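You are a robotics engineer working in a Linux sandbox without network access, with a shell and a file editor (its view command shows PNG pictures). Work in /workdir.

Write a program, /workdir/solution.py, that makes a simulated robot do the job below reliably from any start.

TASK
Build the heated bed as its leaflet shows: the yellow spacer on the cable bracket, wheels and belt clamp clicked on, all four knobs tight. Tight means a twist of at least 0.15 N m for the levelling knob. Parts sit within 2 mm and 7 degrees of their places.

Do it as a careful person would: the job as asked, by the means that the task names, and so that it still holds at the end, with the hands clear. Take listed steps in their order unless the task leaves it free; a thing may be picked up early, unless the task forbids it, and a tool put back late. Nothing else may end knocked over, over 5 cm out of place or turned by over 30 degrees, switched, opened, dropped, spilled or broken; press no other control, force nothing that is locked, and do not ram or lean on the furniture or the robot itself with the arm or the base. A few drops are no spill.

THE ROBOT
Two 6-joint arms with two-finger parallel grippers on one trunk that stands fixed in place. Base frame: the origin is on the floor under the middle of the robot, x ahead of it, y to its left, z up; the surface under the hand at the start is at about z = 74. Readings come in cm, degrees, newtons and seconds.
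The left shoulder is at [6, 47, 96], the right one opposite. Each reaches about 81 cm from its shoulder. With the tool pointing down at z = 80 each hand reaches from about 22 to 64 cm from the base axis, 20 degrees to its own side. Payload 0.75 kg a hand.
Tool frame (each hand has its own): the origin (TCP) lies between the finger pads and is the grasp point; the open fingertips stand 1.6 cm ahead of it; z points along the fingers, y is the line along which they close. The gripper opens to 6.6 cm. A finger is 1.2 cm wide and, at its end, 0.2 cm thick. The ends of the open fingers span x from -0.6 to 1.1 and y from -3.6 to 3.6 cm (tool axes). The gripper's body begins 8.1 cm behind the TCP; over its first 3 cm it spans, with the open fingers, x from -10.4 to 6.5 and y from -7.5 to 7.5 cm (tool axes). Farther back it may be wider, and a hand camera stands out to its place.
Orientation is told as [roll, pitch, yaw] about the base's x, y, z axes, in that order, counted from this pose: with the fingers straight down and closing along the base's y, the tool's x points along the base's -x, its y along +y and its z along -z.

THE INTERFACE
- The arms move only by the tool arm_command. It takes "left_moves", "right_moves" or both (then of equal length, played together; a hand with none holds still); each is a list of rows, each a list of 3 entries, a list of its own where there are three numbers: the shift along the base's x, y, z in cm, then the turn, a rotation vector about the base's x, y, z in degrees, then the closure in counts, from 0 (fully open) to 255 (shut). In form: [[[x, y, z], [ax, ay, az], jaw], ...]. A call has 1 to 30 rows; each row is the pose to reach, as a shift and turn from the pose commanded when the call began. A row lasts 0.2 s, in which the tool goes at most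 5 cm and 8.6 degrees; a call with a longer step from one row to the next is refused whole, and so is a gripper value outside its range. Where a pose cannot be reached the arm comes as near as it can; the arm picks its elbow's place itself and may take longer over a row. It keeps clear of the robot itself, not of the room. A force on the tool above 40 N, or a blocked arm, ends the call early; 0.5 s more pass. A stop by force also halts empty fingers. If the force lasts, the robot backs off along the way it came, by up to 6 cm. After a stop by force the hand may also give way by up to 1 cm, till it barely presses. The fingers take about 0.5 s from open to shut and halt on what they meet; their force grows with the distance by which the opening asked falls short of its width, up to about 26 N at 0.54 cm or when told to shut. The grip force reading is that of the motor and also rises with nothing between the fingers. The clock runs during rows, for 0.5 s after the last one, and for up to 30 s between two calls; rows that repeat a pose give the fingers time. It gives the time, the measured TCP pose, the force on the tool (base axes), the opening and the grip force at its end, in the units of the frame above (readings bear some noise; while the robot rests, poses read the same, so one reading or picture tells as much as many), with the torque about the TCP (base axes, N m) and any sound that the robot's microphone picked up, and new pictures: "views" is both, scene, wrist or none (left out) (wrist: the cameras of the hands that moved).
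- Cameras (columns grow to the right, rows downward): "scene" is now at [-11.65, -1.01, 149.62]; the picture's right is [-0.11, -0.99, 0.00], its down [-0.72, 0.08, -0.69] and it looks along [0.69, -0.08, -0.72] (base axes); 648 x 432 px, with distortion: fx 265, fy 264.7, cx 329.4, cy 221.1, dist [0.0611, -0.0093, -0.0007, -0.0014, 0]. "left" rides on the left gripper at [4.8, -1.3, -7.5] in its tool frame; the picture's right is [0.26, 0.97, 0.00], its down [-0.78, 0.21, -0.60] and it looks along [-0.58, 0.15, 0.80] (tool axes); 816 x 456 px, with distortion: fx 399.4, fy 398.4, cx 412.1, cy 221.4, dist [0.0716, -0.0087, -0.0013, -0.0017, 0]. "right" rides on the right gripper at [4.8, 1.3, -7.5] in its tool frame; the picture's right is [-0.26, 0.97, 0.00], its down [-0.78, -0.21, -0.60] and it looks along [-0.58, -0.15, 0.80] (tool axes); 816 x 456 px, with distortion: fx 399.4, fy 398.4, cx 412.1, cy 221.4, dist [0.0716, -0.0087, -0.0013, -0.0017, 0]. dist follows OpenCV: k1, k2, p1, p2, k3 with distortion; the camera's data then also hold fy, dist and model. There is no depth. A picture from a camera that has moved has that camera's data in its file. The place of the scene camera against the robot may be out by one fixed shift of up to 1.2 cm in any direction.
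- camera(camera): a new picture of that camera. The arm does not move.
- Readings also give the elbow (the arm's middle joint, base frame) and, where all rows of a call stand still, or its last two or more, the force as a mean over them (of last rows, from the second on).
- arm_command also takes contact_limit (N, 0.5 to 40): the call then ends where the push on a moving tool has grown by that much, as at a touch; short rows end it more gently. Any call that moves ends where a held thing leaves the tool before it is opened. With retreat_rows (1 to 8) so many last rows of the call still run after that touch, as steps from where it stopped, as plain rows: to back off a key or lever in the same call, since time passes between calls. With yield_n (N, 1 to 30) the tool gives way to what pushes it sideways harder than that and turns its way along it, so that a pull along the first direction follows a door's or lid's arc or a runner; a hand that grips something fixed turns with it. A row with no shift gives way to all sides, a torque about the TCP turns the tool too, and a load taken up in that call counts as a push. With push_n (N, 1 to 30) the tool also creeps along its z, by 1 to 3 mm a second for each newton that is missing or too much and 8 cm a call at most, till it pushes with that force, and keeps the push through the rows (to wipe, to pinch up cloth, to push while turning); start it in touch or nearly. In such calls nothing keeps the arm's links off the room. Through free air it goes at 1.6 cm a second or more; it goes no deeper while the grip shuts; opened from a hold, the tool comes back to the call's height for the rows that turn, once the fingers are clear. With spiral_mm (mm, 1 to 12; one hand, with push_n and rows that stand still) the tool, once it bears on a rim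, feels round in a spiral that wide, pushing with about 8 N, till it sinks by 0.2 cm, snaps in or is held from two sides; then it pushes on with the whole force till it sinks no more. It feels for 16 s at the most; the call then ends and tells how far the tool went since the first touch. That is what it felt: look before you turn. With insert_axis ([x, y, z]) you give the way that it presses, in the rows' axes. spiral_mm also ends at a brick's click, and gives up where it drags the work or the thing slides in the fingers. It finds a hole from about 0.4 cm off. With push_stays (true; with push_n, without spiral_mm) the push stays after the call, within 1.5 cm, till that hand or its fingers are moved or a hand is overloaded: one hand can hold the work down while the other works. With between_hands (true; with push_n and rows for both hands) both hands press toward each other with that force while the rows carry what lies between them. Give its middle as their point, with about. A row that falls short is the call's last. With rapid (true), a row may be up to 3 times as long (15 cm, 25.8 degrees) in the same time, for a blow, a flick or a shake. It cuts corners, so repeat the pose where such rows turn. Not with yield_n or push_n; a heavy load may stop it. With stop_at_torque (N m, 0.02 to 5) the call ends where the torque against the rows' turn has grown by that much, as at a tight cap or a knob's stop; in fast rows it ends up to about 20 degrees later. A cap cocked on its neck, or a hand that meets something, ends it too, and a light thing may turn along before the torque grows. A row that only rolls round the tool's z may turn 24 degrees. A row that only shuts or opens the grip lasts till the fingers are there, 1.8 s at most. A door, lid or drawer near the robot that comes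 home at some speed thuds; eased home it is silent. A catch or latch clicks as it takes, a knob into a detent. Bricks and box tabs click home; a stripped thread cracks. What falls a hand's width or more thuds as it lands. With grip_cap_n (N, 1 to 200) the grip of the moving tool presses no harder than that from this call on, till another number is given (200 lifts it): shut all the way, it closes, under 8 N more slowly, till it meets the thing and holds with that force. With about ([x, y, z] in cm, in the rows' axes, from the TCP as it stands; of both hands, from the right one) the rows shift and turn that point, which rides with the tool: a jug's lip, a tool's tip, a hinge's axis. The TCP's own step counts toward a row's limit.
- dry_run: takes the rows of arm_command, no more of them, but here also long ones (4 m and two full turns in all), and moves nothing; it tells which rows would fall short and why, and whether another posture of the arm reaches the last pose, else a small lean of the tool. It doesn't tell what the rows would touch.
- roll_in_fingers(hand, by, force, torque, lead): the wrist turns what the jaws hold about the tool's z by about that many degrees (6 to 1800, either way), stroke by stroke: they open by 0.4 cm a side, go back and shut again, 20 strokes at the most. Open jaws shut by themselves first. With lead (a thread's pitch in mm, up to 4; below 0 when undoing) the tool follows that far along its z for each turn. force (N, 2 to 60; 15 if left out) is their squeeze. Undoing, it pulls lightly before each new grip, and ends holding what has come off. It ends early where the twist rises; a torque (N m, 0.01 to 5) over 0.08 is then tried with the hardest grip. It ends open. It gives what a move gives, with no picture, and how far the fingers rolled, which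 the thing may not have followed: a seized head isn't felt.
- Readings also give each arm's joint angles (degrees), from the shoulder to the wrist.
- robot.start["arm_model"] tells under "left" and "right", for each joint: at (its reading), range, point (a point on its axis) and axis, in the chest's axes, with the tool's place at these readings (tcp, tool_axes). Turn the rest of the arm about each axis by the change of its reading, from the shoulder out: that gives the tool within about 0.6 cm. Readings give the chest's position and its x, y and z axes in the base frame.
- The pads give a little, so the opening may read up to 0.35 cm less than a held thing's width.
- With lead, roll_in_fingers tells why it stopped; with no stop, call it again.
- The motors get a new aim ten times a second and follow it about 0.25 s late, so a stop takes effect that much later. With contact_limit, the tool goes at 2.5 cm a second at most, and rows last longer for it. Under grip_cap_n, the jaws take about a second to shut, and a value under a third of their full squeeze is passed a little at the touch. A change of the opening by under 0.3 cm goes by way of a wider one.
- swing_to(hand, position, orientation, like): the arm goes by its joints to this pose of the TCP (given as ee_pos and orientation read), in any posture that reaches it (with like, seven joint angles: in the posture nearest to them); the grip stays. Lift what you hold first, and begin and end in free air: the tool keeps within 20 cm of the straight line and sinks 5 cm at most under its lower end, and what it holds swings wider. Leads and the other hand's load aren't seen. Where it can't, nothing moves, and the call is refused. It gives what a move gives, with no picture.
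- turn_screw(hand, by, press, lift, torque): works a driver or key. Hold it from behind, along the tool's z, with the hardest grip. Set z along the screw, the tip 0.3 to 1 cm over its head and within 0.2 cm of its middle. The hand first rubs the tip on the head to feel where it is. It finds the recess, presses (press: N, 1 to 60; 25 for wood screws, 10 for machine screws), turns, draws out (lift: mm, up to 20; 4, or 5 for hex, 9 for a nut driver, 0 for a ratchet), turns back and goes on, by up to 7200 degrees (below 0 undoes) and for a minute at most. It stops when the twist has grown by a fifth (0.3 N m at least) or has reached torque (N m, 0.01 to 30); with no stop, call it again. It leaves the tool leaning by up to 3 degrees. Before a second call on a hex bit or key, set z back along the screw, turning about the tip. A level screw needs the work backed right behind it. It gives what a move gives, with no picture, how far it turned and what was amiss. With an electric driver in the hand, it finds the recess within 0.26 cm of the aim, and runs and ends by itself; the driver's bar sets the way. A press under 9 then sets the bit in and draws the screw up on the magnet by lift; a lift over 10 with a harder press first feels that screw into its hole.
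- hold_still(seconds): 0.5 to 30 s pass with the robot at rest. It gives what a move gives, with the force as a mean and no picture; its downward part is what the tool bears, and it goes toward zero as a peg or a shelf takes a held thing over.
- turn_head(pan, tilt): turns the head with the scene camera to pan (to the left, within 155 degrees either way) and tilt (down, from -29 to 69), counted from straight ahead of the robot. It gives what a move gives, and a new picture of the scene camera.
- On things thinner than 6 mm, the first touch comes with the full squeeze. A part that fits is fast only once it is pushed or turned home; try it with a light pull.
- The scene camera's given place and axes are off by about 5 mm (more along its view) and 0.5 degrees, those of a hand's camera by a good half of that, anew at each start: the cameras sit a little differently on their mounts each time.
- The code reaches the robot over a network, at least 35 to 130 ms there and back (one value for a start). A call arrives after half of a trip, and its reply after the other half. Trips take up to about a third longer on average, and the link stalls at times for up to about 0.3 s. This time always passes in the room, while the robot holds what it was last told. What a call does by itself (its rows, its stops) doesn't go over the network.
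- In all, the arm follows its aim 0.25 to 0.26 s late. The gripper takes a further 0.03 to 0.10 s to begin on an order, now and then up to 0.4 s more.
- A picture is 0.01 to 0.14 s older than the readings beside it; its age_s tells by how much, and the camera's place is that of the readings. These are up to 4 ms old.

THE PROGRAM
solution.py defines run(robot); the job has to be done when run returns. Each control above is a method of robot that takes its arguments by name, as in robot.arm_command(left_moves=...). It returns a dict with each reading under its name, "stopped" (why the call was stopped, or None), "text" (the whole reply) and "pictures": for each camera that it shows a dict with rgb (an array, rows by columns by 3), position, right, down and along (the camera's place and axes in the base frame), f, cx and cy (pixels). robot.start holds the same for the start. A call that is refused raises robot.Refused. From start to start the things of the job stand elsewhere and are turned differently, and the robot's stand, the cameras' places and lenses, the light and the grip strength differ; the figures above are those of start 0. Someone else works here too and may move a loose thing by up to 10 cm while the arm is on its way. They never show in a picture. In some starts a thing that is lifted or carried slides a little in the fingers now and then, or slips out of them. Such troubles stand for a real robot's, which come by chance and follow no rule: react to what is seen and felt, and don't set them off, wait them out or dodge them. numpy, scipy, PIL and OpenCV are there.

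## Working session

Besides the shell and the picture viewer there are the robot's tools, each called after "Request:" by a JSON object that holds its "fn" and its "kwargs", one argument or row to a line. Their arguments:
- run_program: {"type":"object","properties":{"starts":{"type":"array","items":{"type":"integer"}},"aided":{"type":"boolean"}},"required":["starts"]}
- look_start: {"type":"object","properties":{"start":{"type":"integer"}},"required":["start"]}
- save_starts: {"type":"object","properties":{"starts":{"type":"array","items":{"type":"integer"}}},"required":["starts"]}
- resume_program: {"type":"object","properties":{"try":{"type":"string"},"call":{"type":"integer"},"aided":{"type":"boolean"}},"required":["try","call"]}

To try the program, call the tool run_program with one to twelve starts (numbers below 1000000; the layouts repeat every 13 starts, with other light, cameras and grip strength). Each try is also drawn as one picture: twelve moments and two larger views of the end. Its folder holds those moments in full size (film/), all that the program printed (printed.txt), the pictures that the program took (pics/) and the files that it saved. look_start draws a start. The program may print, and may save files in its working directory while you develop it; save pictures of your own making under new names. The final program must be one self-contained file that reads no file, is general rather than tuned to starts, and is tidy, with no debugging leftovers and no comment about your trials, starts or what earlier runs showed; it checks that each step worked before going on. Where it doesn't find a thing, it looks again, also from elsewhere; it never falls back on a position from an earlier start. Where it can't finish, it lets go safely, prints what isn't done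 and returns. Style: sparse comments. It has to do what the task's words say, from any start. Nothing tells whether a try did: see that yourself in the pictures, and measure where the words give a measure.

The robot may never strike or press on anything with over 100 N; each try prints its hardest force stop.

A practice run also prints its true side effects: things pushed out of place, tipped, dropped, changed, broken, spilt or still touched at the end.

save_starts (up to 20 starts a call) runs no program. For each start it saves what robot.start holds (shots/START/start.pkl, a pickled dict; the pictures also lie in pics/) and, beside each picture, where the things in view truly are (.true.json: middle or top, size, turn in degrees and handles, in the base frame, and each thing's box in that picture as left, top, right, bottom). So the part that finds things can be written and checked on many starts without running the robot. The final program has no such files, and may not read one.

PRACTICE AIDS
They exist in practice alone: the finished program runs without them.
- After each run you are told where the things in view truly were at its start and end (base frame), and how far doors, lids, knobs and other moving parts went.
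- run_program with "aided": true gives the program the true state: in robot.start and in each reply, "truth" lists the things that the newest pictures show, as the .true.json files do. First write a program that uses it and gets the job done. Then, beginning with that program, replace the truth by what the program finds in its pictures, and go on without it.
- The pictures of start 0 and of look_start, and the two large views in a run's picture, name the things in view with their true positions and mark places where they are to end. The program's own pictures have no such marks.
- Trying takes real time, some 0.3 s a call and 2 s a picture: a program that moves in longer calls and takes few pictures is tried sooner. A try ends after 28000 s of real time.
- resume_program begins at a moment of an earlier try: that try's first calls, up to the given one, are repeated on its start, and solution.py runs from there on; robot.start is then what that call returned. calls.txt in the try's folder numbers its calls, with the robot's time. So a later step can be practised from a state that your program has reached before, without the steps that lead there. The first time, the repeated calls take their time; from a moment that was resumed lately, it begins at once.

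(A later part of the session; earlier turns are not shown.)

Request:
{"fn": "run_program", "kwargs": {
  "starts": [38,39,40,41,42,43,44,45,46,47,48,49]
}}

```text
start 38: the program ran to its end; ended at 1871 s after 939 calls; force stops 0; side effects: none; picture: runs/027_start38/film.png
truly, at the start (base frame, cm): heated bed plate middle [44.0, 1.0, 75.8], turned -90.0 degrees; cable bracket middle [64.2, 5.3, 74.7], turned -167.0 degrees; short bed spacer middle [65.9, -28.7, 74.7], turned 9.0 degrees; tall bed spacer middle [57.5, -28.2, 74.9], turned 79.0 degrees; tall bed spacer middle [29.8, -29.0, 74.9], turned -164.0 degrees; tall bed spacer middle [36.8, -28.4, 74.9], turned -8.0 degrees; bed carriage middle [39.5, 28.9, 76.6], turned 85.0 degrees; rail wheel middle [64.2, 15.4, 74.5], turned -78.0 degrees; rail wheel middle [63.2, -12.3, 74.5], turned 47.0 degrees; rail wheel middle [65.8, -19.7, 74.5], turned 165.0 degrees; rail wheel middle [49.0, -16.9, 74.5], turned -58.0 degrees; belt clamp middle [53.0, -31.0, 74.7], turned -161.0 degrees; levelling knob middle [26.9, -11.7, 74.7], turned -164.0 degrees; levelling knob middle [27.2, 0.7, 74.7], turned -150.0 degrees; levelling knob middle [44.3, -24.9, 74.7], turned 63.0 degrees; levelling knob middle [42.9, -32.8, 74.7], turned -162.0 degrees
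truly, at the end (base frame, cm): heated bed plate middle [39.5, 1.6, 75.8], turned -111.0 degrees; cable bracket middle [51.7, 4.4, 75.0], turned -111.0 degrees; bed carriage middle [39.5, 1.6, 77.1], turned 69.0 degrees; rail wheel middle [44.3, 3.0, 77.7], turned -128.0 degrees; rail wheel middle [36.8, 5.9, 77.7], turned 55.0 degrees; rail wheel middle [34.6, 0.1, 77.7], turned -169.0 degrees; rail wheel middle [42.1, -2.8, 77.7], turned -67.0 degrees; belt clamp middle [39.5, 1.6, 77.2], turned -111.0 degrees; levelling knob middle [44.4, -9.4, 77.2], turned 150.0 degrees; levelling knob middle [50.4, 6.5, 77.2], turned 112.0 degrees; levelling knob middle [34.5, 12.5, 77.2], turned 88.0 degrees; levelling knob middle [28.5, -3.4, 77.2], turned 172.0 degrees; green lead middle [37.4, 49.0, 74.3]; white lead middle [37.4, 60.5, 74.3]; new hotend middle [15.8, -68.2, 76.4], turned -180.0 degrees; hotend rest middle [13.0, -67.5, 75.2], turned 180.0 degrees
Trouble: the knob is not where it was seen
The bed is built.

start 39: the program ran to its end; ended at 1460 s after 804 calls; force stops 0; side effects: none; picture: runs/027_start39/film.png
truly, at the start (base frame, cm): heated bed plate middle [36.0, 4.5, 75.8], turned -91.0 degrees; cable bracket middle [53.1, 14.9, 74.7], turned -87.0 degrees; short bed spacer middle [57.4, 9.3, 74.7], turned -109.0 degrees; tall bed spacer middle [60.5, -21.3, 74.9], turned -31.0 degrees; tall bed spacer middle [52.4, 4.3, 74.9], turned 23.0 degrees; tall bed spacer middle [47.5, -18.6, 74.9], turned -135.0 degrees; bed carriage middle [44.9, 32.7, 76.2], turned -95.0 degrees; rail wheel middle [43.4, -12.3, 74.5], turned -124.0 degrees; rail wheel middle [34.3, -12.8, 74.5], turned 86.0 degrees; rail wheel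 middle [49.9, -24.7, 74.5], turned -108.0 degrees; rail wheel middle [43.2, -26.3, 74.5], turned -156.0 degrees; belt clamp middle [54.5, -28.5, 74.7], turned -38.0 degrees; levelling knob middle [26.0, -23.7, 74.7], turned -173.0 degrees; levelling knob middle [24.5, -33.2, 74.7], turned 155.0 degrees; levelling knob middle [60.3, -7.2, 74.7], turned 77.0 degrees; levelling knob middle [37.8, -37.1, 74.7], turned -100.0 degrees
truly, at the end (base frame, cm): heated bed plate middle [34.4, 5.1, 75.8], turned -103.0 degrees; cable bracket middle [46.1, 9.7, 75.0], turned -103.0 degrees; bed carriage middle [34.4, 5.1, 77.1], turned -103.0 degrees; rail wheel middle [31.2, 9.0, 77.7], turned -123.0 degrees; rail wheel middle [37.6, 1.2, 77.7], turned 87.0 degrees; rail wheel middle [39.0, 7.2, 77.7], turned 119.0 degrees; rail wheel middle [29.8, 3.0, 77.7], turned -137.0 degrees; belt clamp middle [34.4, 5.1, 77.2], turned -103.0 degrees; levelling knob middle [40.8, -5.1, 77.2], turned 133.0 degrees; levelling knob middle [44.6, 11.5, 77.2], turned 35.0 degrees; levelling knob middle [28.0, 15.3, 77.2], turned -50.0 degrees; levelling knob middle [24.2, -1.3, 77.2], turned -97.0 degrees; green lead middle [32.4, 49.0, 74.3]; white lead middle [32.4, 60.5, 74.3]; green plug middle [43.3, 51.4, 74.5], turned -90.0 degrees; green plug middle [43.3, 46.6, 74.5], turned -90.0 degrees
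The bed is built.

start 40: the program ran to its end; ended at 1733 s after 874 calls; force stops 0; side effects: none; picture: runs/027_start40/film.png
truly, at the start (base frame, cm): heated bed plate middle [39.9, -0.9, 75.8], turned -92.0 degrees; cable bracket middle [59.4, 18.6, 74.7], turned -22.0 degrees; short bed spacer middle [62.6, -17.3, 74.7], turned -178.0 degrees; tall bed spacer middle [60.8, -12.6, 74.9], turned 35.0 degrees; tall bed spacer middle [49.2, -20.9, 74.9], turned -75.0 degrees; tall bed spacer middle [49.9, -28.2, 74.9], turned 167.0 degrees; bed carriage middle [41.4, 27.9, 76.4], turned 77.0 degrees; rail wheel middle [23.7, -4.6, 74.5], turned -8.0 degrees; rail wheel middle [41.2, -29.0, 74.5], turned 65.0 degrees; rail wheel middle [63.5, -23.9, 74.5], turned -21.0 degrees; rail wheel middle [45.6, -34.4, 74.5], turned 99.0 degrees; belt clamp middle [37.6, -22.2, 74.7], turned -159.0 degrees; levelling knob middle [23.8, -19.3, 74.7], turned -105.0 degrees; levelling knob middle [25.8, -28.9, 74.7], turned -66.0 degrees; levelling knob middle [34.4, -34.0, 74.7], turned -98.0 degrees; levelling knob middle [57.0, -25.6, 74.7], turned -58.0 degrees
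truly, at the end (base frame, cm): heated bed plate middle [38.4, -1.1, 75.8], turned -98.0 degrees; cable bracket middle [49.6, 4.4, 75.0], turned -98.0 degrees; bed carriage middle [38.3, -1.0, 77.1], turned -98.0 degrees; rail wheel middle [42.7, 1.5, 77.7], turned -30.0 degrees; rail wheel middle [41.9, -4.6, 77.7], turned 73.0 degrees; rail wheel middle [34.0, -3.5, 77.7], turned 16.0 degrees; rail wheel middle [34.8, 2.6, 77.7], turned 136.0 degrees; belt clamp middle [38.3, -1.0, 77.2], turned 82.0 degrees; levelling knob middle [48.0, 6.2, 77.2], turned 127.0 degrees; levelling knob middle [45.7, -10.6, 77.2], turned -104.0 degrees; levelling knob middle [31.1, 8.5, 77.2], turned 165.0 degrees; levelling knob middle [28.8, -8.3, 77.2], turned -56.0 degrees; green lead middle [32.4, 49.0, 74.3]; white lead middle [32.4, 60.5, 74.3]; green plug middle [43.3, 51.4, 74.5], turned -90.0 degrees; green plug middle [43.3, 46.6, 74.5], turned -90.0 degrees
The bed is built.

start 41: the program ran to its end; ended at 1685 s after 836 calls; force stops 0; side effects: none; picture: runs/027_start41/film.png
truly, at the start (base frame, cm): heated bed plate middle [42.4, 3.1, 75.8], turned -97.0 degrees; cable bracket middle [60.1, 13.2, 74.7], turned -170.0 degrees; short bed spacer middle [35.5, -25.7, 74.7], turned 27.0 degrees; tall bed spacer middle [61.5, -21.0, 74.9], turned 123.0 degrees; tall bed spacer middle [48.7, -15.7, 74.9], turned -102.0 degrees; tall bed spacer middle [62.2, -15.5, 74.9], turned 62.0 degrees; bed carriage middle [45.9, 28.8, 75.0], turned -178.0 degrees; rail wheel middle [57.0, -19.4, 74.5], turned 29.0 degrees; rail wheel middle [25.2, -22.7, 74.5], turned 127.0 degrees; rail wheel middle [60.1, -9.7, 74.5], turned 78.0 degrees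; rail wheel middle [49.6, -32.3, 74.5], turned -29.0 degrees; belt clamp middle [59.6, 4.4, 74.7], turned -49.0 degrees; levelling knob middle [36.6, -32.6, 74.7], turned 60.0 degrees; levelling knob middle [41.0, -17.1, 74.7], turned 95.0 degrees; levelling knob middle [48.9, -23.0, 74.7], turned 60.0 degrees; levelling knob middle [71.0, -23.2, 74.7], turned 169.0 degrees
truly, at the end (base frame, cm): heated bed plate middle [37.1, -0.4, 75.8], turned -109.0 degrees; cable bracket middle [49.2, 2.9, 75.0], turned -109.0 degrees; bed carriage middle [37.0, -0.3, 77.1], turned 71.0 degrees; rail wheel middle [41.8, 1.3, 77.7], turned 40.0 degrees; rail wheel middle [39.8, -4.5, 77.7], turned 110.0 degrees; rail wheel middle [34.2, 3.9, 77.7], turned 92.0 degrees; rail wheel middle [32.2, -1.9, 77.7], turned -4.0 degrees; belt clamp middle [37.0, -0.3, 77.2], turned -110.0 degrees; levelling knob middle [26.2, -5.6, 77.2], turned 46.0 degrees; levelling knob middle [47.9, 4.9, 77.2], turned -66.0 degrees; levelling knob middle [42.3, -11.2, 77.2], turned -31.0 degrees; levelling knob middle [31.8, 10.4, 77.2], turned 149.0 degrees; green lead middle [37.4, 49.0, 74.3]; white lead middle [37.4, 60.5, 74.3]; new hotend middle [15.8, -68.2, 76.4], turned -180.0 degrees; hotend rest middle [13.0, -67.5, 75.2], turned 180.0 degrees
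The bed is built.

start 42: the program ran to its end; ended at 1809 s after 894 calls; force stops 0; side effects: none; picture: runs/027_start42/film.png
truly, at the start (base frame, cm): heated bed plate middle [45.4, 5.2, 75.8], turned -83.0 degrees; cable bracket middle [54.0, 30.9, 74.7], turned 91.0 degrees; short bed spacer middle [55.6, -35.4, 74.7], turned 107.0 degrees; tall bed spacer middle [56.9, -23.8, 74.9], turned -48.0 degrees; tall bed spacer middle [39.8, -33.4, 74.9], turned -142.0 degrees; tall bed spacer middle [62.0, 0.7, 74.9], turned 118.0 degrees; bed carriage middle [40.8, 34.3, 76.5], turned 120.0 degrees; rail wheel middle [67.4, -21.2, 74.5], turned -56.0 degrees; rail wheel middle [50.9, -31.3, 74.5], turned -98.0 degrees; rail wheel middle [62.9, -18.9, 74.5], turned 169.0 degrees; rail wheel middle [27.3, -14.6, 74.5], turned 165.0 degrees; belt clamp middle [52.0, -25.5, 74.7], turned 51.0 degrees; levelling knob middle [49.3, -17.1, 74.7], turned 146.0 degrees; levelling knob middle [27.4, -31.4, 74.7], turned 168.0 degrees; levelling knob middle [45.2, -25.9, 74.7], turned 102.0 degrees; levelling knob middle [36.2, -26.5, 74.7], turned -103.0 degrees
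truly, at the end (base frame, cm): heated bed plate middle [37.3, 0.2, 75.8], turned -94.0 degrees; cable bracket middle [48.2, 6.5, 75.0], turned -93.0 degrees; bed carriage middle [37.3, 0.3, 77.1], turned 86.0 degrees; rail wheel middle [33.5, 3.6, 77.7], turned -15.0 degrees; rail wheel middle [41.1, -3.1, 77.7], turned -67.0 degrees; rail wheel middle [33.1, -2.6, 77.7], turned -176.0 degrees; rail wheel middle [41.5, 3.1, 77.7], turned 147.0 degrees; belt clamp middle [37.3, 0.3, 77.2], turned -95.0 degrees; levelling knob middle [29.4, 9.3, 77.2], turned 50.0 degrees; levelling knob middle [28.3, -7.7, 77.2], turned 118.0 degrees; levelling knob middle [45.3, -8.8, 77.2], turned 79.0 degrees; levelling knob middle [46.4, 8.2, 77.2], turned 99.0 degrees; green lead middle [37.4, 49.0, 74.3]; white lead middle [37.4, 60.5, 74.3]; new hotend middle [15.8, -68.2, 76.4], turned -180.0 degrees; hotend rest middle [13.0, -67.5, 75.2], turned 180.0 degrees
Trouble: the knob is not where it was seen
The bed is built.

start 43: the program ran to its end; ended at 1806 s after 912 calls; force stops 1, the hardest at 40 N; side effects: none; picture: runs/027_start43/film.png
truly, at the start (base frame, cm): heated bed plate middle [40.0, 5.0, 75.8], turned -87.0 degrees; cable bracket middle [57.8, 26.0, 74.7], turned -100.0 degrees; short bed spacer middle [59.3, -18.8, 74.7], turned -122.0 degrees; tall bed spacer middle [57.1, 0.0, 74.9], turned -177.0 degrees; tall bed spacer middle [60.6, -24.1, 74.9], turned 1.0 degrees; tall bed spacer middle [31.3, -30.8, 74.9], turned 91.0 degrees; bed carriage middle [51.8, 29.9, 75.9], turned 96.0 degrees; rail wheel middle [51.5, -26.3, 74.5], turned -92.0 degrees; rail wheel middle [30.4, -26.1, 74.5], turned 99.0 degrees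; rail wheel middle [30.2, -17.8, 74.5], turned 9.0 degrees; rail wheel middle [32.2, -11.8, 74.5], turned -177.0 degrees; belt clamp middle [36.4, -31.0, 74.7], turned 96.0 degrees; levelling knob middle [60.0, -12.7, 74.7], turned 52.0 degrees; levelling knob middle [41.7, -21.9, 74.7], turned 46.0 degrees; levelling knob middle [46.4, -13.5, 74.7], turned -65.0 degrees; levelling knob middle [44.4, -30.2, 74.7], turned 67.0 degrees
truly, at the end (base frame, cm): heated bed plate middle [38.1, 1.8, 75.8], turned -107.0 degrees; cable bracket middle [50.1, 5.5, 75.0], turned -107.0 degrees; bed carriage middle [38.1, 1.8, 77.1], turned 73.0 degrees; rail wheel middle [42.8, 3.7, 77.7], turned -78.0 degrees; rail wheel middle [41.1, -2.3, 77.7], turned 174.0 degrees; rail wheel middle [33.4, 0.0, 77.7], turned 7.0 degrees; rail wheel middle [35.2, 5.9, 77.7], turned 151.0 degrees; belt clamp middle [38.1, 1.8, 77.2], turned 73.0 degrees; levelling knob middle [32.4, 12.4, 77.2], turned -59.0 degrees; levelling knob middle [48.7, 7.5, 77.2], turned -112.0 degrees; levelling knob middle [43.9, -8.8, 77.2], turned -118.0 degrees; levelling knob middle [27.6, -3.9, 77.2], turned 45.0 degrees; green lead middle [37.4, 49.0, 74.3]; white lead middle [37.4, 60.5, 74.3]; new hotend middle [15.8, -68.2, 76.4], turned -180.0 degrees; hotend rest middle [13.0, -67.5, 75.2], turned -180.0 degrees
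Trouble: the left arm stopped: stopped in row 6 (left hand): the force on the tool passed its limit at 40 N (the readings are from after the stop); the commanded pose is now the measured one
The bed is built.

start 44: the program ran to its end; ended at 1686 s after 839 calls; force stops 0; side effects: none; picture: runs/027_start44/film.png
truly, at the start (base frame, cm): heated bed plate middle [38.3, 0.8, 75.8], turned -171.0 degrees; cable bracket middle [62.1, 22.4, 74.7], turned 107.0 degrees; short bed spacer middle [61.7, -14.6, 74.7], turned -88.0 degrees; tall bed spacer middle [62.2, -11.0, 74.9], turned -180.0 degrees; tall bed spacer middle [33.6, -16.7, 74.9], turned 140.0 degrees; tall bed spacer middle [52.4, -31.6, 74.9], turned -112.0 degrees; bed carriage middle [43.8, 29.8, 76.7], turned 115.0 degrees; rail wheel middle [61.9, 6.3, 74.5], turned 65.0 degrees; rail wheel middle [42.3, -33.7, 74.5], turned 127.0 degrees; rail wheel middle [45.4, -17.3, 74.5], turned 143.0 degrees; rail wheel middle [46.6, -23.9, 74.5], turned 13.0 degrees; belt clamp middle [37.0, -38.7, 74.7], turned 48.0 degrees; levelling knob middle [56.9, -4.9, 74.7], turned -121.0 degrees; levelling knob middle [29.5, -33.0, 74.7], turned -118.0 degrees; levelling knob middle [55.9, -20.0, 74.7], turned -70.0 degrees; levelling knob middle [35.0, -21.9, 74.7], turned 179.0 degrees
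truly, at the end (base frame, cm): heated bed plate middle [38.2, 0.9, 75.8], turned -174.0 degrees; cable bracket middle [46.2, -8.7, 75.0], turned -174.0 degrees; tall bed spacer middle [28.9, 8.5, 75.2], turned -174.0 degrees; bed carriage middle [38.1, 0.9, 77.1], turned -174.0 degrees; rail wheel middle [34.7, 4.6, 77.7], turned 42.0 degrees; rail wheel middle [35.4, -3.3, 77.7], turned 161.0 degrees; rail wheel middle [40.8, 5.2, 77.7], turned 161.0 degrees; rail wheel middle [41.6, -2.7, 77.7], turned 33.0 degrees; belt clamp middle [38.1, 0.9, 77.2], turned -175.0 degrees; levelling knob middle [28.9, 8.5, 77.2], turned -121.0 degrees; levelling knob middle [45.8, 10.2, 77.2], turned 179.0 degrees; levelling knob middle [30.5, -8.4, 77.2], turned -88.0 degrees; levelling knob middle [47.5, -6.7, 77.2], turned 113.0 degrees; white lead middle [37.4, 55.5, 74.3]; green lead middle [37.4, 44.0, 74.3]; white plug middle [48.3, 53.1, 74.5], turned -90.0 degrees
The bed is built.

start 45: the program ran to its end; ended at 1866 s after 940 calls; force stops 0; side effects: none; picture: runs/027_start45/film.png
truly, at the start (base frame, cm): heated bed plate middle [44.0, 1.0, 75.8], turned -90.0 degrees; cable bracket middle [60.2, 23.2, 74.7], turned -141.0 degrees; short bed spacer middle [39.6, -28.9, 74.7], turned 141.0 degrees; tall bed spacer middle [33.3, -28.2, 74.9], turned 142.0 degrees; tall bed spacer middle [44.4, -25.9, 74.9], turned 87.0 degrees; tall bed spacer middle [28.7, -27.0, 74.9], turned 10.0 degrees; bed carriage middle [39.4, 30.4, 76.5], turned -136.0 degrees; rail wheel middle [58.1, -25.4, 74.5], turned 156.0 degrees; rail wheel middle [59.7, -20.8, 74.5], turned -33.0 degrees; rail wheel middle [27.3, -5.8, 74.5], turned 72.0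 degrees; rail wheel middle [46.4, -14.5, 74.5], turned 108.0 degrees; belt clamp middle [62.4, 15.5, 74.7], turned -73.0 degrees; levelling knob middle [30.5, -19.0, 74.7], turned -102.0 degrees; levelling knob middle [39.9, -18.0, 74.7], turned 55.0 degrees; levelling knob middle [27.2, 5.5, 74.7], turned -129.0 degrees; levelling knob middle [60.9, -10.1, 74.7], turned 148.0 degrees
truly, at the end (base frame, cm): heated bed plate middle [39.8, 1.8, 75.8], turned -108.0 degrees; cable bracket middle [51.9, 5.4, 75.0], turned -108.0 degrees; bed carriage middle [39.8, 1.9, 77.1], turned 72.0 degrees; rail wheel middle [35.0, 0.1, 77.7], turned -176.0 degrees; rail wheel middle [36.9, 6.1, 77.7], turned 10.0 degrees; rail wheel middle [42.7, -2.3, 77.7], turned 51.0 degrees; rail wheel middle [44.5, 3.6, 77.7], turned -166.0 degrees; belt clamp middle [39.8, 1.9, 77.2], turned -108.0 degrees; levelling knob middle [29.2, -3.7, 77.2], turned -127.0 degrees; levelling knob middle [45.4, -8.9, 77.2], turned 4.0 degrees; levelling knob middle [50.5, 7.4, 77.2], turned 131.0 degrees; levelling knob middle [34.3, 12.5, 77.2], turned 35.0 degrees; green lead middle [37.4, 49.0, 74.3]; white lead middle [37.4, 60.5, 74.3]; new hotend middle [15.8, -68.2, 76.4], turned -180.0 degrees; hotend rest middle [13.0, -67.5, 75.2], turned 180.0 degrees
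The bed is built.

start 46: the program ran to its end; ended at 1749 s after 907 calls; force stops 0; side effects: none; picture: runs/027_start46/film.png
truly, at the start (base frame, cm): heated bed plate middle [44.0, -9.0, 75.8], turned -90.0 degrees; cable bracket middle [62.4, 6.7, 74.7], turned -19.0 degrees; short bed spacer middle [63.2, -20.9, 74.7], turned -103.0 degrees; tall bed spacer middle [64.5, -30.3, 74.9], turned 61.0 degrees; tall bed spacer middle [49.2, -40.1, 74.9], turned 157.0 degrees; tall bed spacer middle [60.4, -3.8, 74.9], turned 147.0 degrees; bed carriage middle [55.1, 19.3, 76.5], turned 26.0 degrees; rail wheel middle [66.3, -14.3, 74.5], turned 71.0 degrees; rail wheel middle [65.1, -39.4, 74.5], turned 164.0 degrees; rail wheel middle [49.6, -24.5, 74.5], turned 103.0 degrees; rail wheel middle [42.2, -35.9, 74.5], turned -150.0 degrees; belt clamp middle [56.1, -37.0, 74.7], turned 145.0 degrees; levelling knob middle [27.7, -25.2, 74.7], turned 98.0 degrees; levelling knob middle [38.4, -27.1, 74.7], turned -76.0 degrees; levelling knob middle [55.7, -28.3, 74.7], turned -159.0 degrees; levelling knob middle [33.0, -40.7, 74.7], turned 58.0 degrees
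truly, at the end (base frame, cm): heated bed plate middle [36.6, -2.5, 75.8], turned -90.0 degrees; cable bracket middle [47.0, 4.4, 75.0], turned -90.0 degrees; bed carriage middle [36.6, -2.5, 77.1], turned -90.0 degrees; rail wheel middle [32.5, -5.6, 77.7], turned 100.0 degrees; rail wheel middle [32.6, 0.6, 77.7], turned -136.0 degrees; rail wheel middle [40.5, -5.7, 77.7], turned 117.0 degrees; rail wheel middle [40.6, 0.5, 77.7], turned -121.0 degrees; belt clamp middle [36.6, -2.5, 77.2], turned 90.0 degrees; levelling knob middle [45.1, 5.9, 77.2], turned -73.0 degrees; levelling knob middle [45.1, -11.1, 77.2], turned -96.0 degrees; levelling knob middle [28.1, -11.0, 77.2], turned -122.0 degrees; levelling knob middle [28.1, 6.0, 77.2], turned -6.0 degrees; white lead middle [37.4, 50.5, 74.3]; green lead middle [37.4, 39.0, 74.3]; white plug middle [48.3, 52.9, 74.5], turned -90.0 degrees; white plug middle [48.3, 48.1, 74.5], turned -90.0 degrees
The bed is built.

start 47: the program ran to its end; ended at 1990 s after 1012 calls; force stops 0; side effects: none; picture: runs/027_start47/film.png
truly, at the start (base frame, cm): heated bed plate middle [44.0, 1.0, 75.8], turned -90.0 degrees; cable bracket middle [64.5, 30.7, 74.7], turned -28.0 degrees; short bed spacer middle [37.0, -33.3, 74.7], turned 147.0 degrees; tall bed spacer middle [43.2, -19.9, 74.9], turned -126.0 degrees; tall bed spacer middle [55.3, -23.9, 74.9], turned 125.0 degrees; tall bed spacer middle [50.6, -30.1, 74.9], turned 58.0 degrees; bed carriage middle [39.0, 29.7, 76.8], turned -159.0 degrees; rail wheel middle [56.2, -15.4, 74.5], turned -76.0 degrees; rail wheel middle [63.6, 4.7, 74.5], turned 14.0 degrees; rail wheel middle [51.0, -16.2, 74.5], turned -31.0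 degrees; rail wheel middle [59.4, -7.8, 74.5], turned 67.0 degrees; belt clamp middle [64.3, -28.0, 74.7], turned 24.0 degrees; levelling knob middle [28.1, -11.3, 74.7], turned -84.0 degrees; levelling knob middle [42.7, -25.8, 74.7], turned -93.0 degrees; levelling knob middle [31.2, -23.1, 74.7], turned -114.0 degrees; levelling knob middle [28.8, -31.6, 74.7], turned 54.0 degrees
truly, at the end (base frame, cm): heated bed plate middle [38.9, 2.7, 75.8], turned -105.0 degrees; cable bracket middle [50.8, 6.9, 75.0], turned -105.0 degrees; bed carriage middle [38.9, 2.8, 77.1], turned 75.0 degrees; rail wheel middle [43.5, 4.8, 77.7], turned 15.0 degrees; rail wheel middle [35.8, 6.8, 77.7], turned -105.0 degrees; rail wheel middle [42.0, -1.2, 77.7], turned -30.0 degrees; rail wheel middle [34.2, 0.8, 77.7], turned 81.0 degrees; belt clamp middle [38.9, 2.8, 77.2], turned 75.0 degrees; levelling knob middle [49.3, 8.8, 77.2], turned 154.0 degrees; levelling knob middle [32.8, 13.1, 77.2], turned -56.0 degrees; levelling knob middle [28.6, -3.3, 77.2], turned -171.0 degrees; levelling knob middle [45.0, -7.6, 77.2], turned -5.0 degrees; green lead middle [37.4, 49.0, 74.3]; white lead middle [37.4, 60.5, 74.3]; new hotend middle [15.8, -68.2, 76.4], turned -180.0 degrees; green plug middle [48.3, 51.4, 74.5], turned -90.0 degrees
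The bed is built.

start 48: the program ran to its end; ended at 1753 s after 1108 calls; force stops 0; side effects: none; picture: runs/027_start48/film.png
truly, at the start (base frame, cm): heated bed plate middle [39.0, -4.0, 75.8], turned -90.0 degrees; cable bracket middle [57.9, 15.4, 74.7], turned 124.0 degrees; short bed spacer middle [22.3, -37.9, 74.7], turned 143.0 degrees; tall bed spacer middle [60.4, -20.1, 74.9], turned 19.0 degrees; tall bed spacer middle [36.4, -29.5, 74.9], turned 8.0 degrees; tall bed spacer middle [55.3, -27.2, 74.9], turned 63.0 degrees; bed carriage middle [39.4, 24.1, 76.4], turned 83.0 degrees; rail wheel middle [58.9, -32.1, 74.5], turned -84.0 degrees; rail wheel middle [35.5, -20.5, 74.5], turned -138.0 degrees; rail wheel middle [55.7, -2.8, 74.5], turned 38.0 degrees; rail wheel middle [54.9, -8.3, 74.5], turned 57.0 degrees; belt clamp middle [52.7, -21.1, 74.7], turned -73.0 degrees; levelling knob middle [22.7, -14.8, 74.7], turned -172.0 degrees; levelling knob middle [44.5, -31.2, 74.7], turned -172.0 degrees; levelling knob middle [27.9, -31.4, 74.7], turned -50.0 degrees; levelling knob middle [43.3, -21.5, 74.7], turned 165.0 degrees
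truly, at the end (base frame, cm): heated bed plate middle [36.2, -3.1, 75.8], turned -86.0 degrees; cable bracket middle [46.2, 4.6, 75.0], turned -86.0 degrees; bed carriage middle [36.2, -3.1, 77.1], turned 94.0 degrees; rail wheel middle [40.4, -6.0, 77.7], turned -50.0 degrees; rail wheel middle [40.0, 0.2, 77.7], turned -118.0 degrees; rail wheel middle [32.0, -0.3, 77.7], turned 73.0 degrees; rail wheel middle [32.4, -6.5, 77.7], turned 79.0 degrees; belt clamp middle [36.2, -3.1, 77.2], turned -87.0 degrees; levelling knob middle [28.3, -12.1, 77.2], turned -113.0 degrees; levelling knob middle [45.3, -11.0, 77.2], turned 180.0 degrees; levelling knob middle [27.2, 4.9, 77.2], turned -29.0 degrees; levelling knob middle [44.2, 5.9, 77.2], turned 18.0 degrees; white lead middle [32.4, 55.5, 74.3]; green lead middle [32.4, 44.0, 74.3]; white plug middle [43.3, 53.1, 74.5], turned -90.0 degrees; green plug middle [43.3, 46.4, 74.5], turned -90.0 degrees
Trouble: the fingers missed the wheel
The bed is built.

start 49: the program ran to its end; ended at 1750 s after 880 calls; force stops 0; side effects: none; picture: runs/027_start49/film.png
truly, at the start (base frame, cm): heated bed plate middle [40.4, -4.1, 75.8], turned 86.0 degrees; cable bracket middle [62.3, 4.3, 74.7], turned -165.0 degrees; short bed spacer middle [57.2, -18.2, 74.7], turned -94.0 degrees; tall bed spacer middle [62.5, -12.1, 74.9], turned 103.0 degrees; tall bed spacer middle [29.7, -24.1, 74.9], turned 138.0 degrees; tall bed spacer middle [46.2, -38.2, 74.9], turned -36.0 degrees; bed carriage middle [52.6, 22.5, 76.0], turned 93.0 degrees; rail wheel middle [35.9, -25.6, 74.5], turned -14.0 degrees; rail wheel middle [47.2, -43.4, 74.5], turned -95.0 degrees; rail wheel middle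 [29.7, -39.2, 74.5], turned 159.0 degrees; rail wheel middle [50.5, -33.6, 74.5], turned -40.0 degrees; belt clamp middle [70.4, -35.7, 74.7], turned 129.0 degrees; levelling knob middle [45.1, -27.2, 74.7], turned -114.0 degrees; levelling knob middle [35.8, -35.2, 74.7], turned -71.0 degrees; levelling knob middle [63.5, -20.6, 74.7], turned 149.0 degrees; levelling knob middle [55.4, -40.9, 74.7], turned -97.0 degrees
truly, at the end (base frame, cm): heated bed plate middle [37.4, -2.5, 75.8], turned 89.0 degrees; cable bracket middle [26.9, -9.3, 75.0], turned 90.0 degrees; bed carriage middle [37.4, -2.5, 77.1], turned 89.0 degrees; rail wheel middle [33.3, -5.5, 77.7], turned 0.0 degrees; rail wheel middle [33.4, 0.7, 77.7], turned -37.0 degrees; rail wheel middle [41.3, -5.7, 77.7], turned -157.0 degrees; rail wheel middle [41.4, 0.5, 77.7], turned 4.0 degrees; belt clamp middle [37.4, -2.5, 77.2], turned 89.0 degrees; levelling knob middle [29.1, 6.2, 77.2], turned 173.0 degrees; levelling knob middle [46.1, 5.9, 77.2], turned 149.0 degrees; levelling knob middle [28.8, -10.8, 77.2], turned -173.0 degrees; levelling knob middle [45.8, -11.1, 77.2], turned -96.0 degrees; white lead middle [37.4, 50.5, 74.3]; green lead middle [37.4, 39.0, 74.3]; white plug middle [48.3, 52.9, 74.5], turned -90.0 degrees; white plug middle [48.3, 48.1, 74.5], turned -90.0 degrees
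Trouble: the orange spacer is not where it was seen
The bed is built.
```

```bash
cd /workdir; ls; ls src dev; wc -l src/*.py
```

```text
__pycache__
dev
pics
runs
shots
solution.py
src
start0
dev:
an1.py
an10.py
an11.py
an12.py
an13.py
an14.py
an2.py
an3.py
an4.py
an5.py
an6.py
an7.py
an8.py
an9.py
base0.py
build.sh
calib.pkl
calib_store.py
calls.py
carr0.pkl
dv.py
e1.py
e10.py
e11.py
e12.py
e13.py
e14.py
e2.py
e3.py
e4.py
e5.py
e6.py
e7.py
e8.py
e9.py
ed.py
edit1.py
edit2.py
edit3.py
fing.py
geo.py
h2.py
harness.py
lands.py
lay.py
loads.py
mk.sh
mock.py
models.py
mont.py
old
pk.py
plate0.pkl
plate1.pkl
rect0.py
replay.py
show.py
show2.py
st.py
t1.py
t10.py
t11.py
t12.py
t13.py
t14.py
t15.py
t16.py
t17.py
t18.py
t19.py
t2.py
t20.py
t21.py
t22.py
t23.py
t24.py
t25.py
t26.py
t27.py
t28.py
t3.py
t4.py
t5.py
t6.py
t7.py
t8.py
t9.py
tw.py
tw2.py
w.py

src:
s1_geom.py
s2_shape.py
s3_parts.py
s4_vision.py
s5_arm.py
s6_calib.py
s7_world.py
s8_job.py
s9_job.py
  137 src/s1_geom.py
  122 src/s2_shape.py
  190 src/s3_parts.py
  219 src/s4_vision.py
  274 src/s5_arm.py
   65 src/s6_calib.py
  229 src/s7_world.py
  477 src/s8_job.py
  343 src/s9_job.py
 2056 total
```

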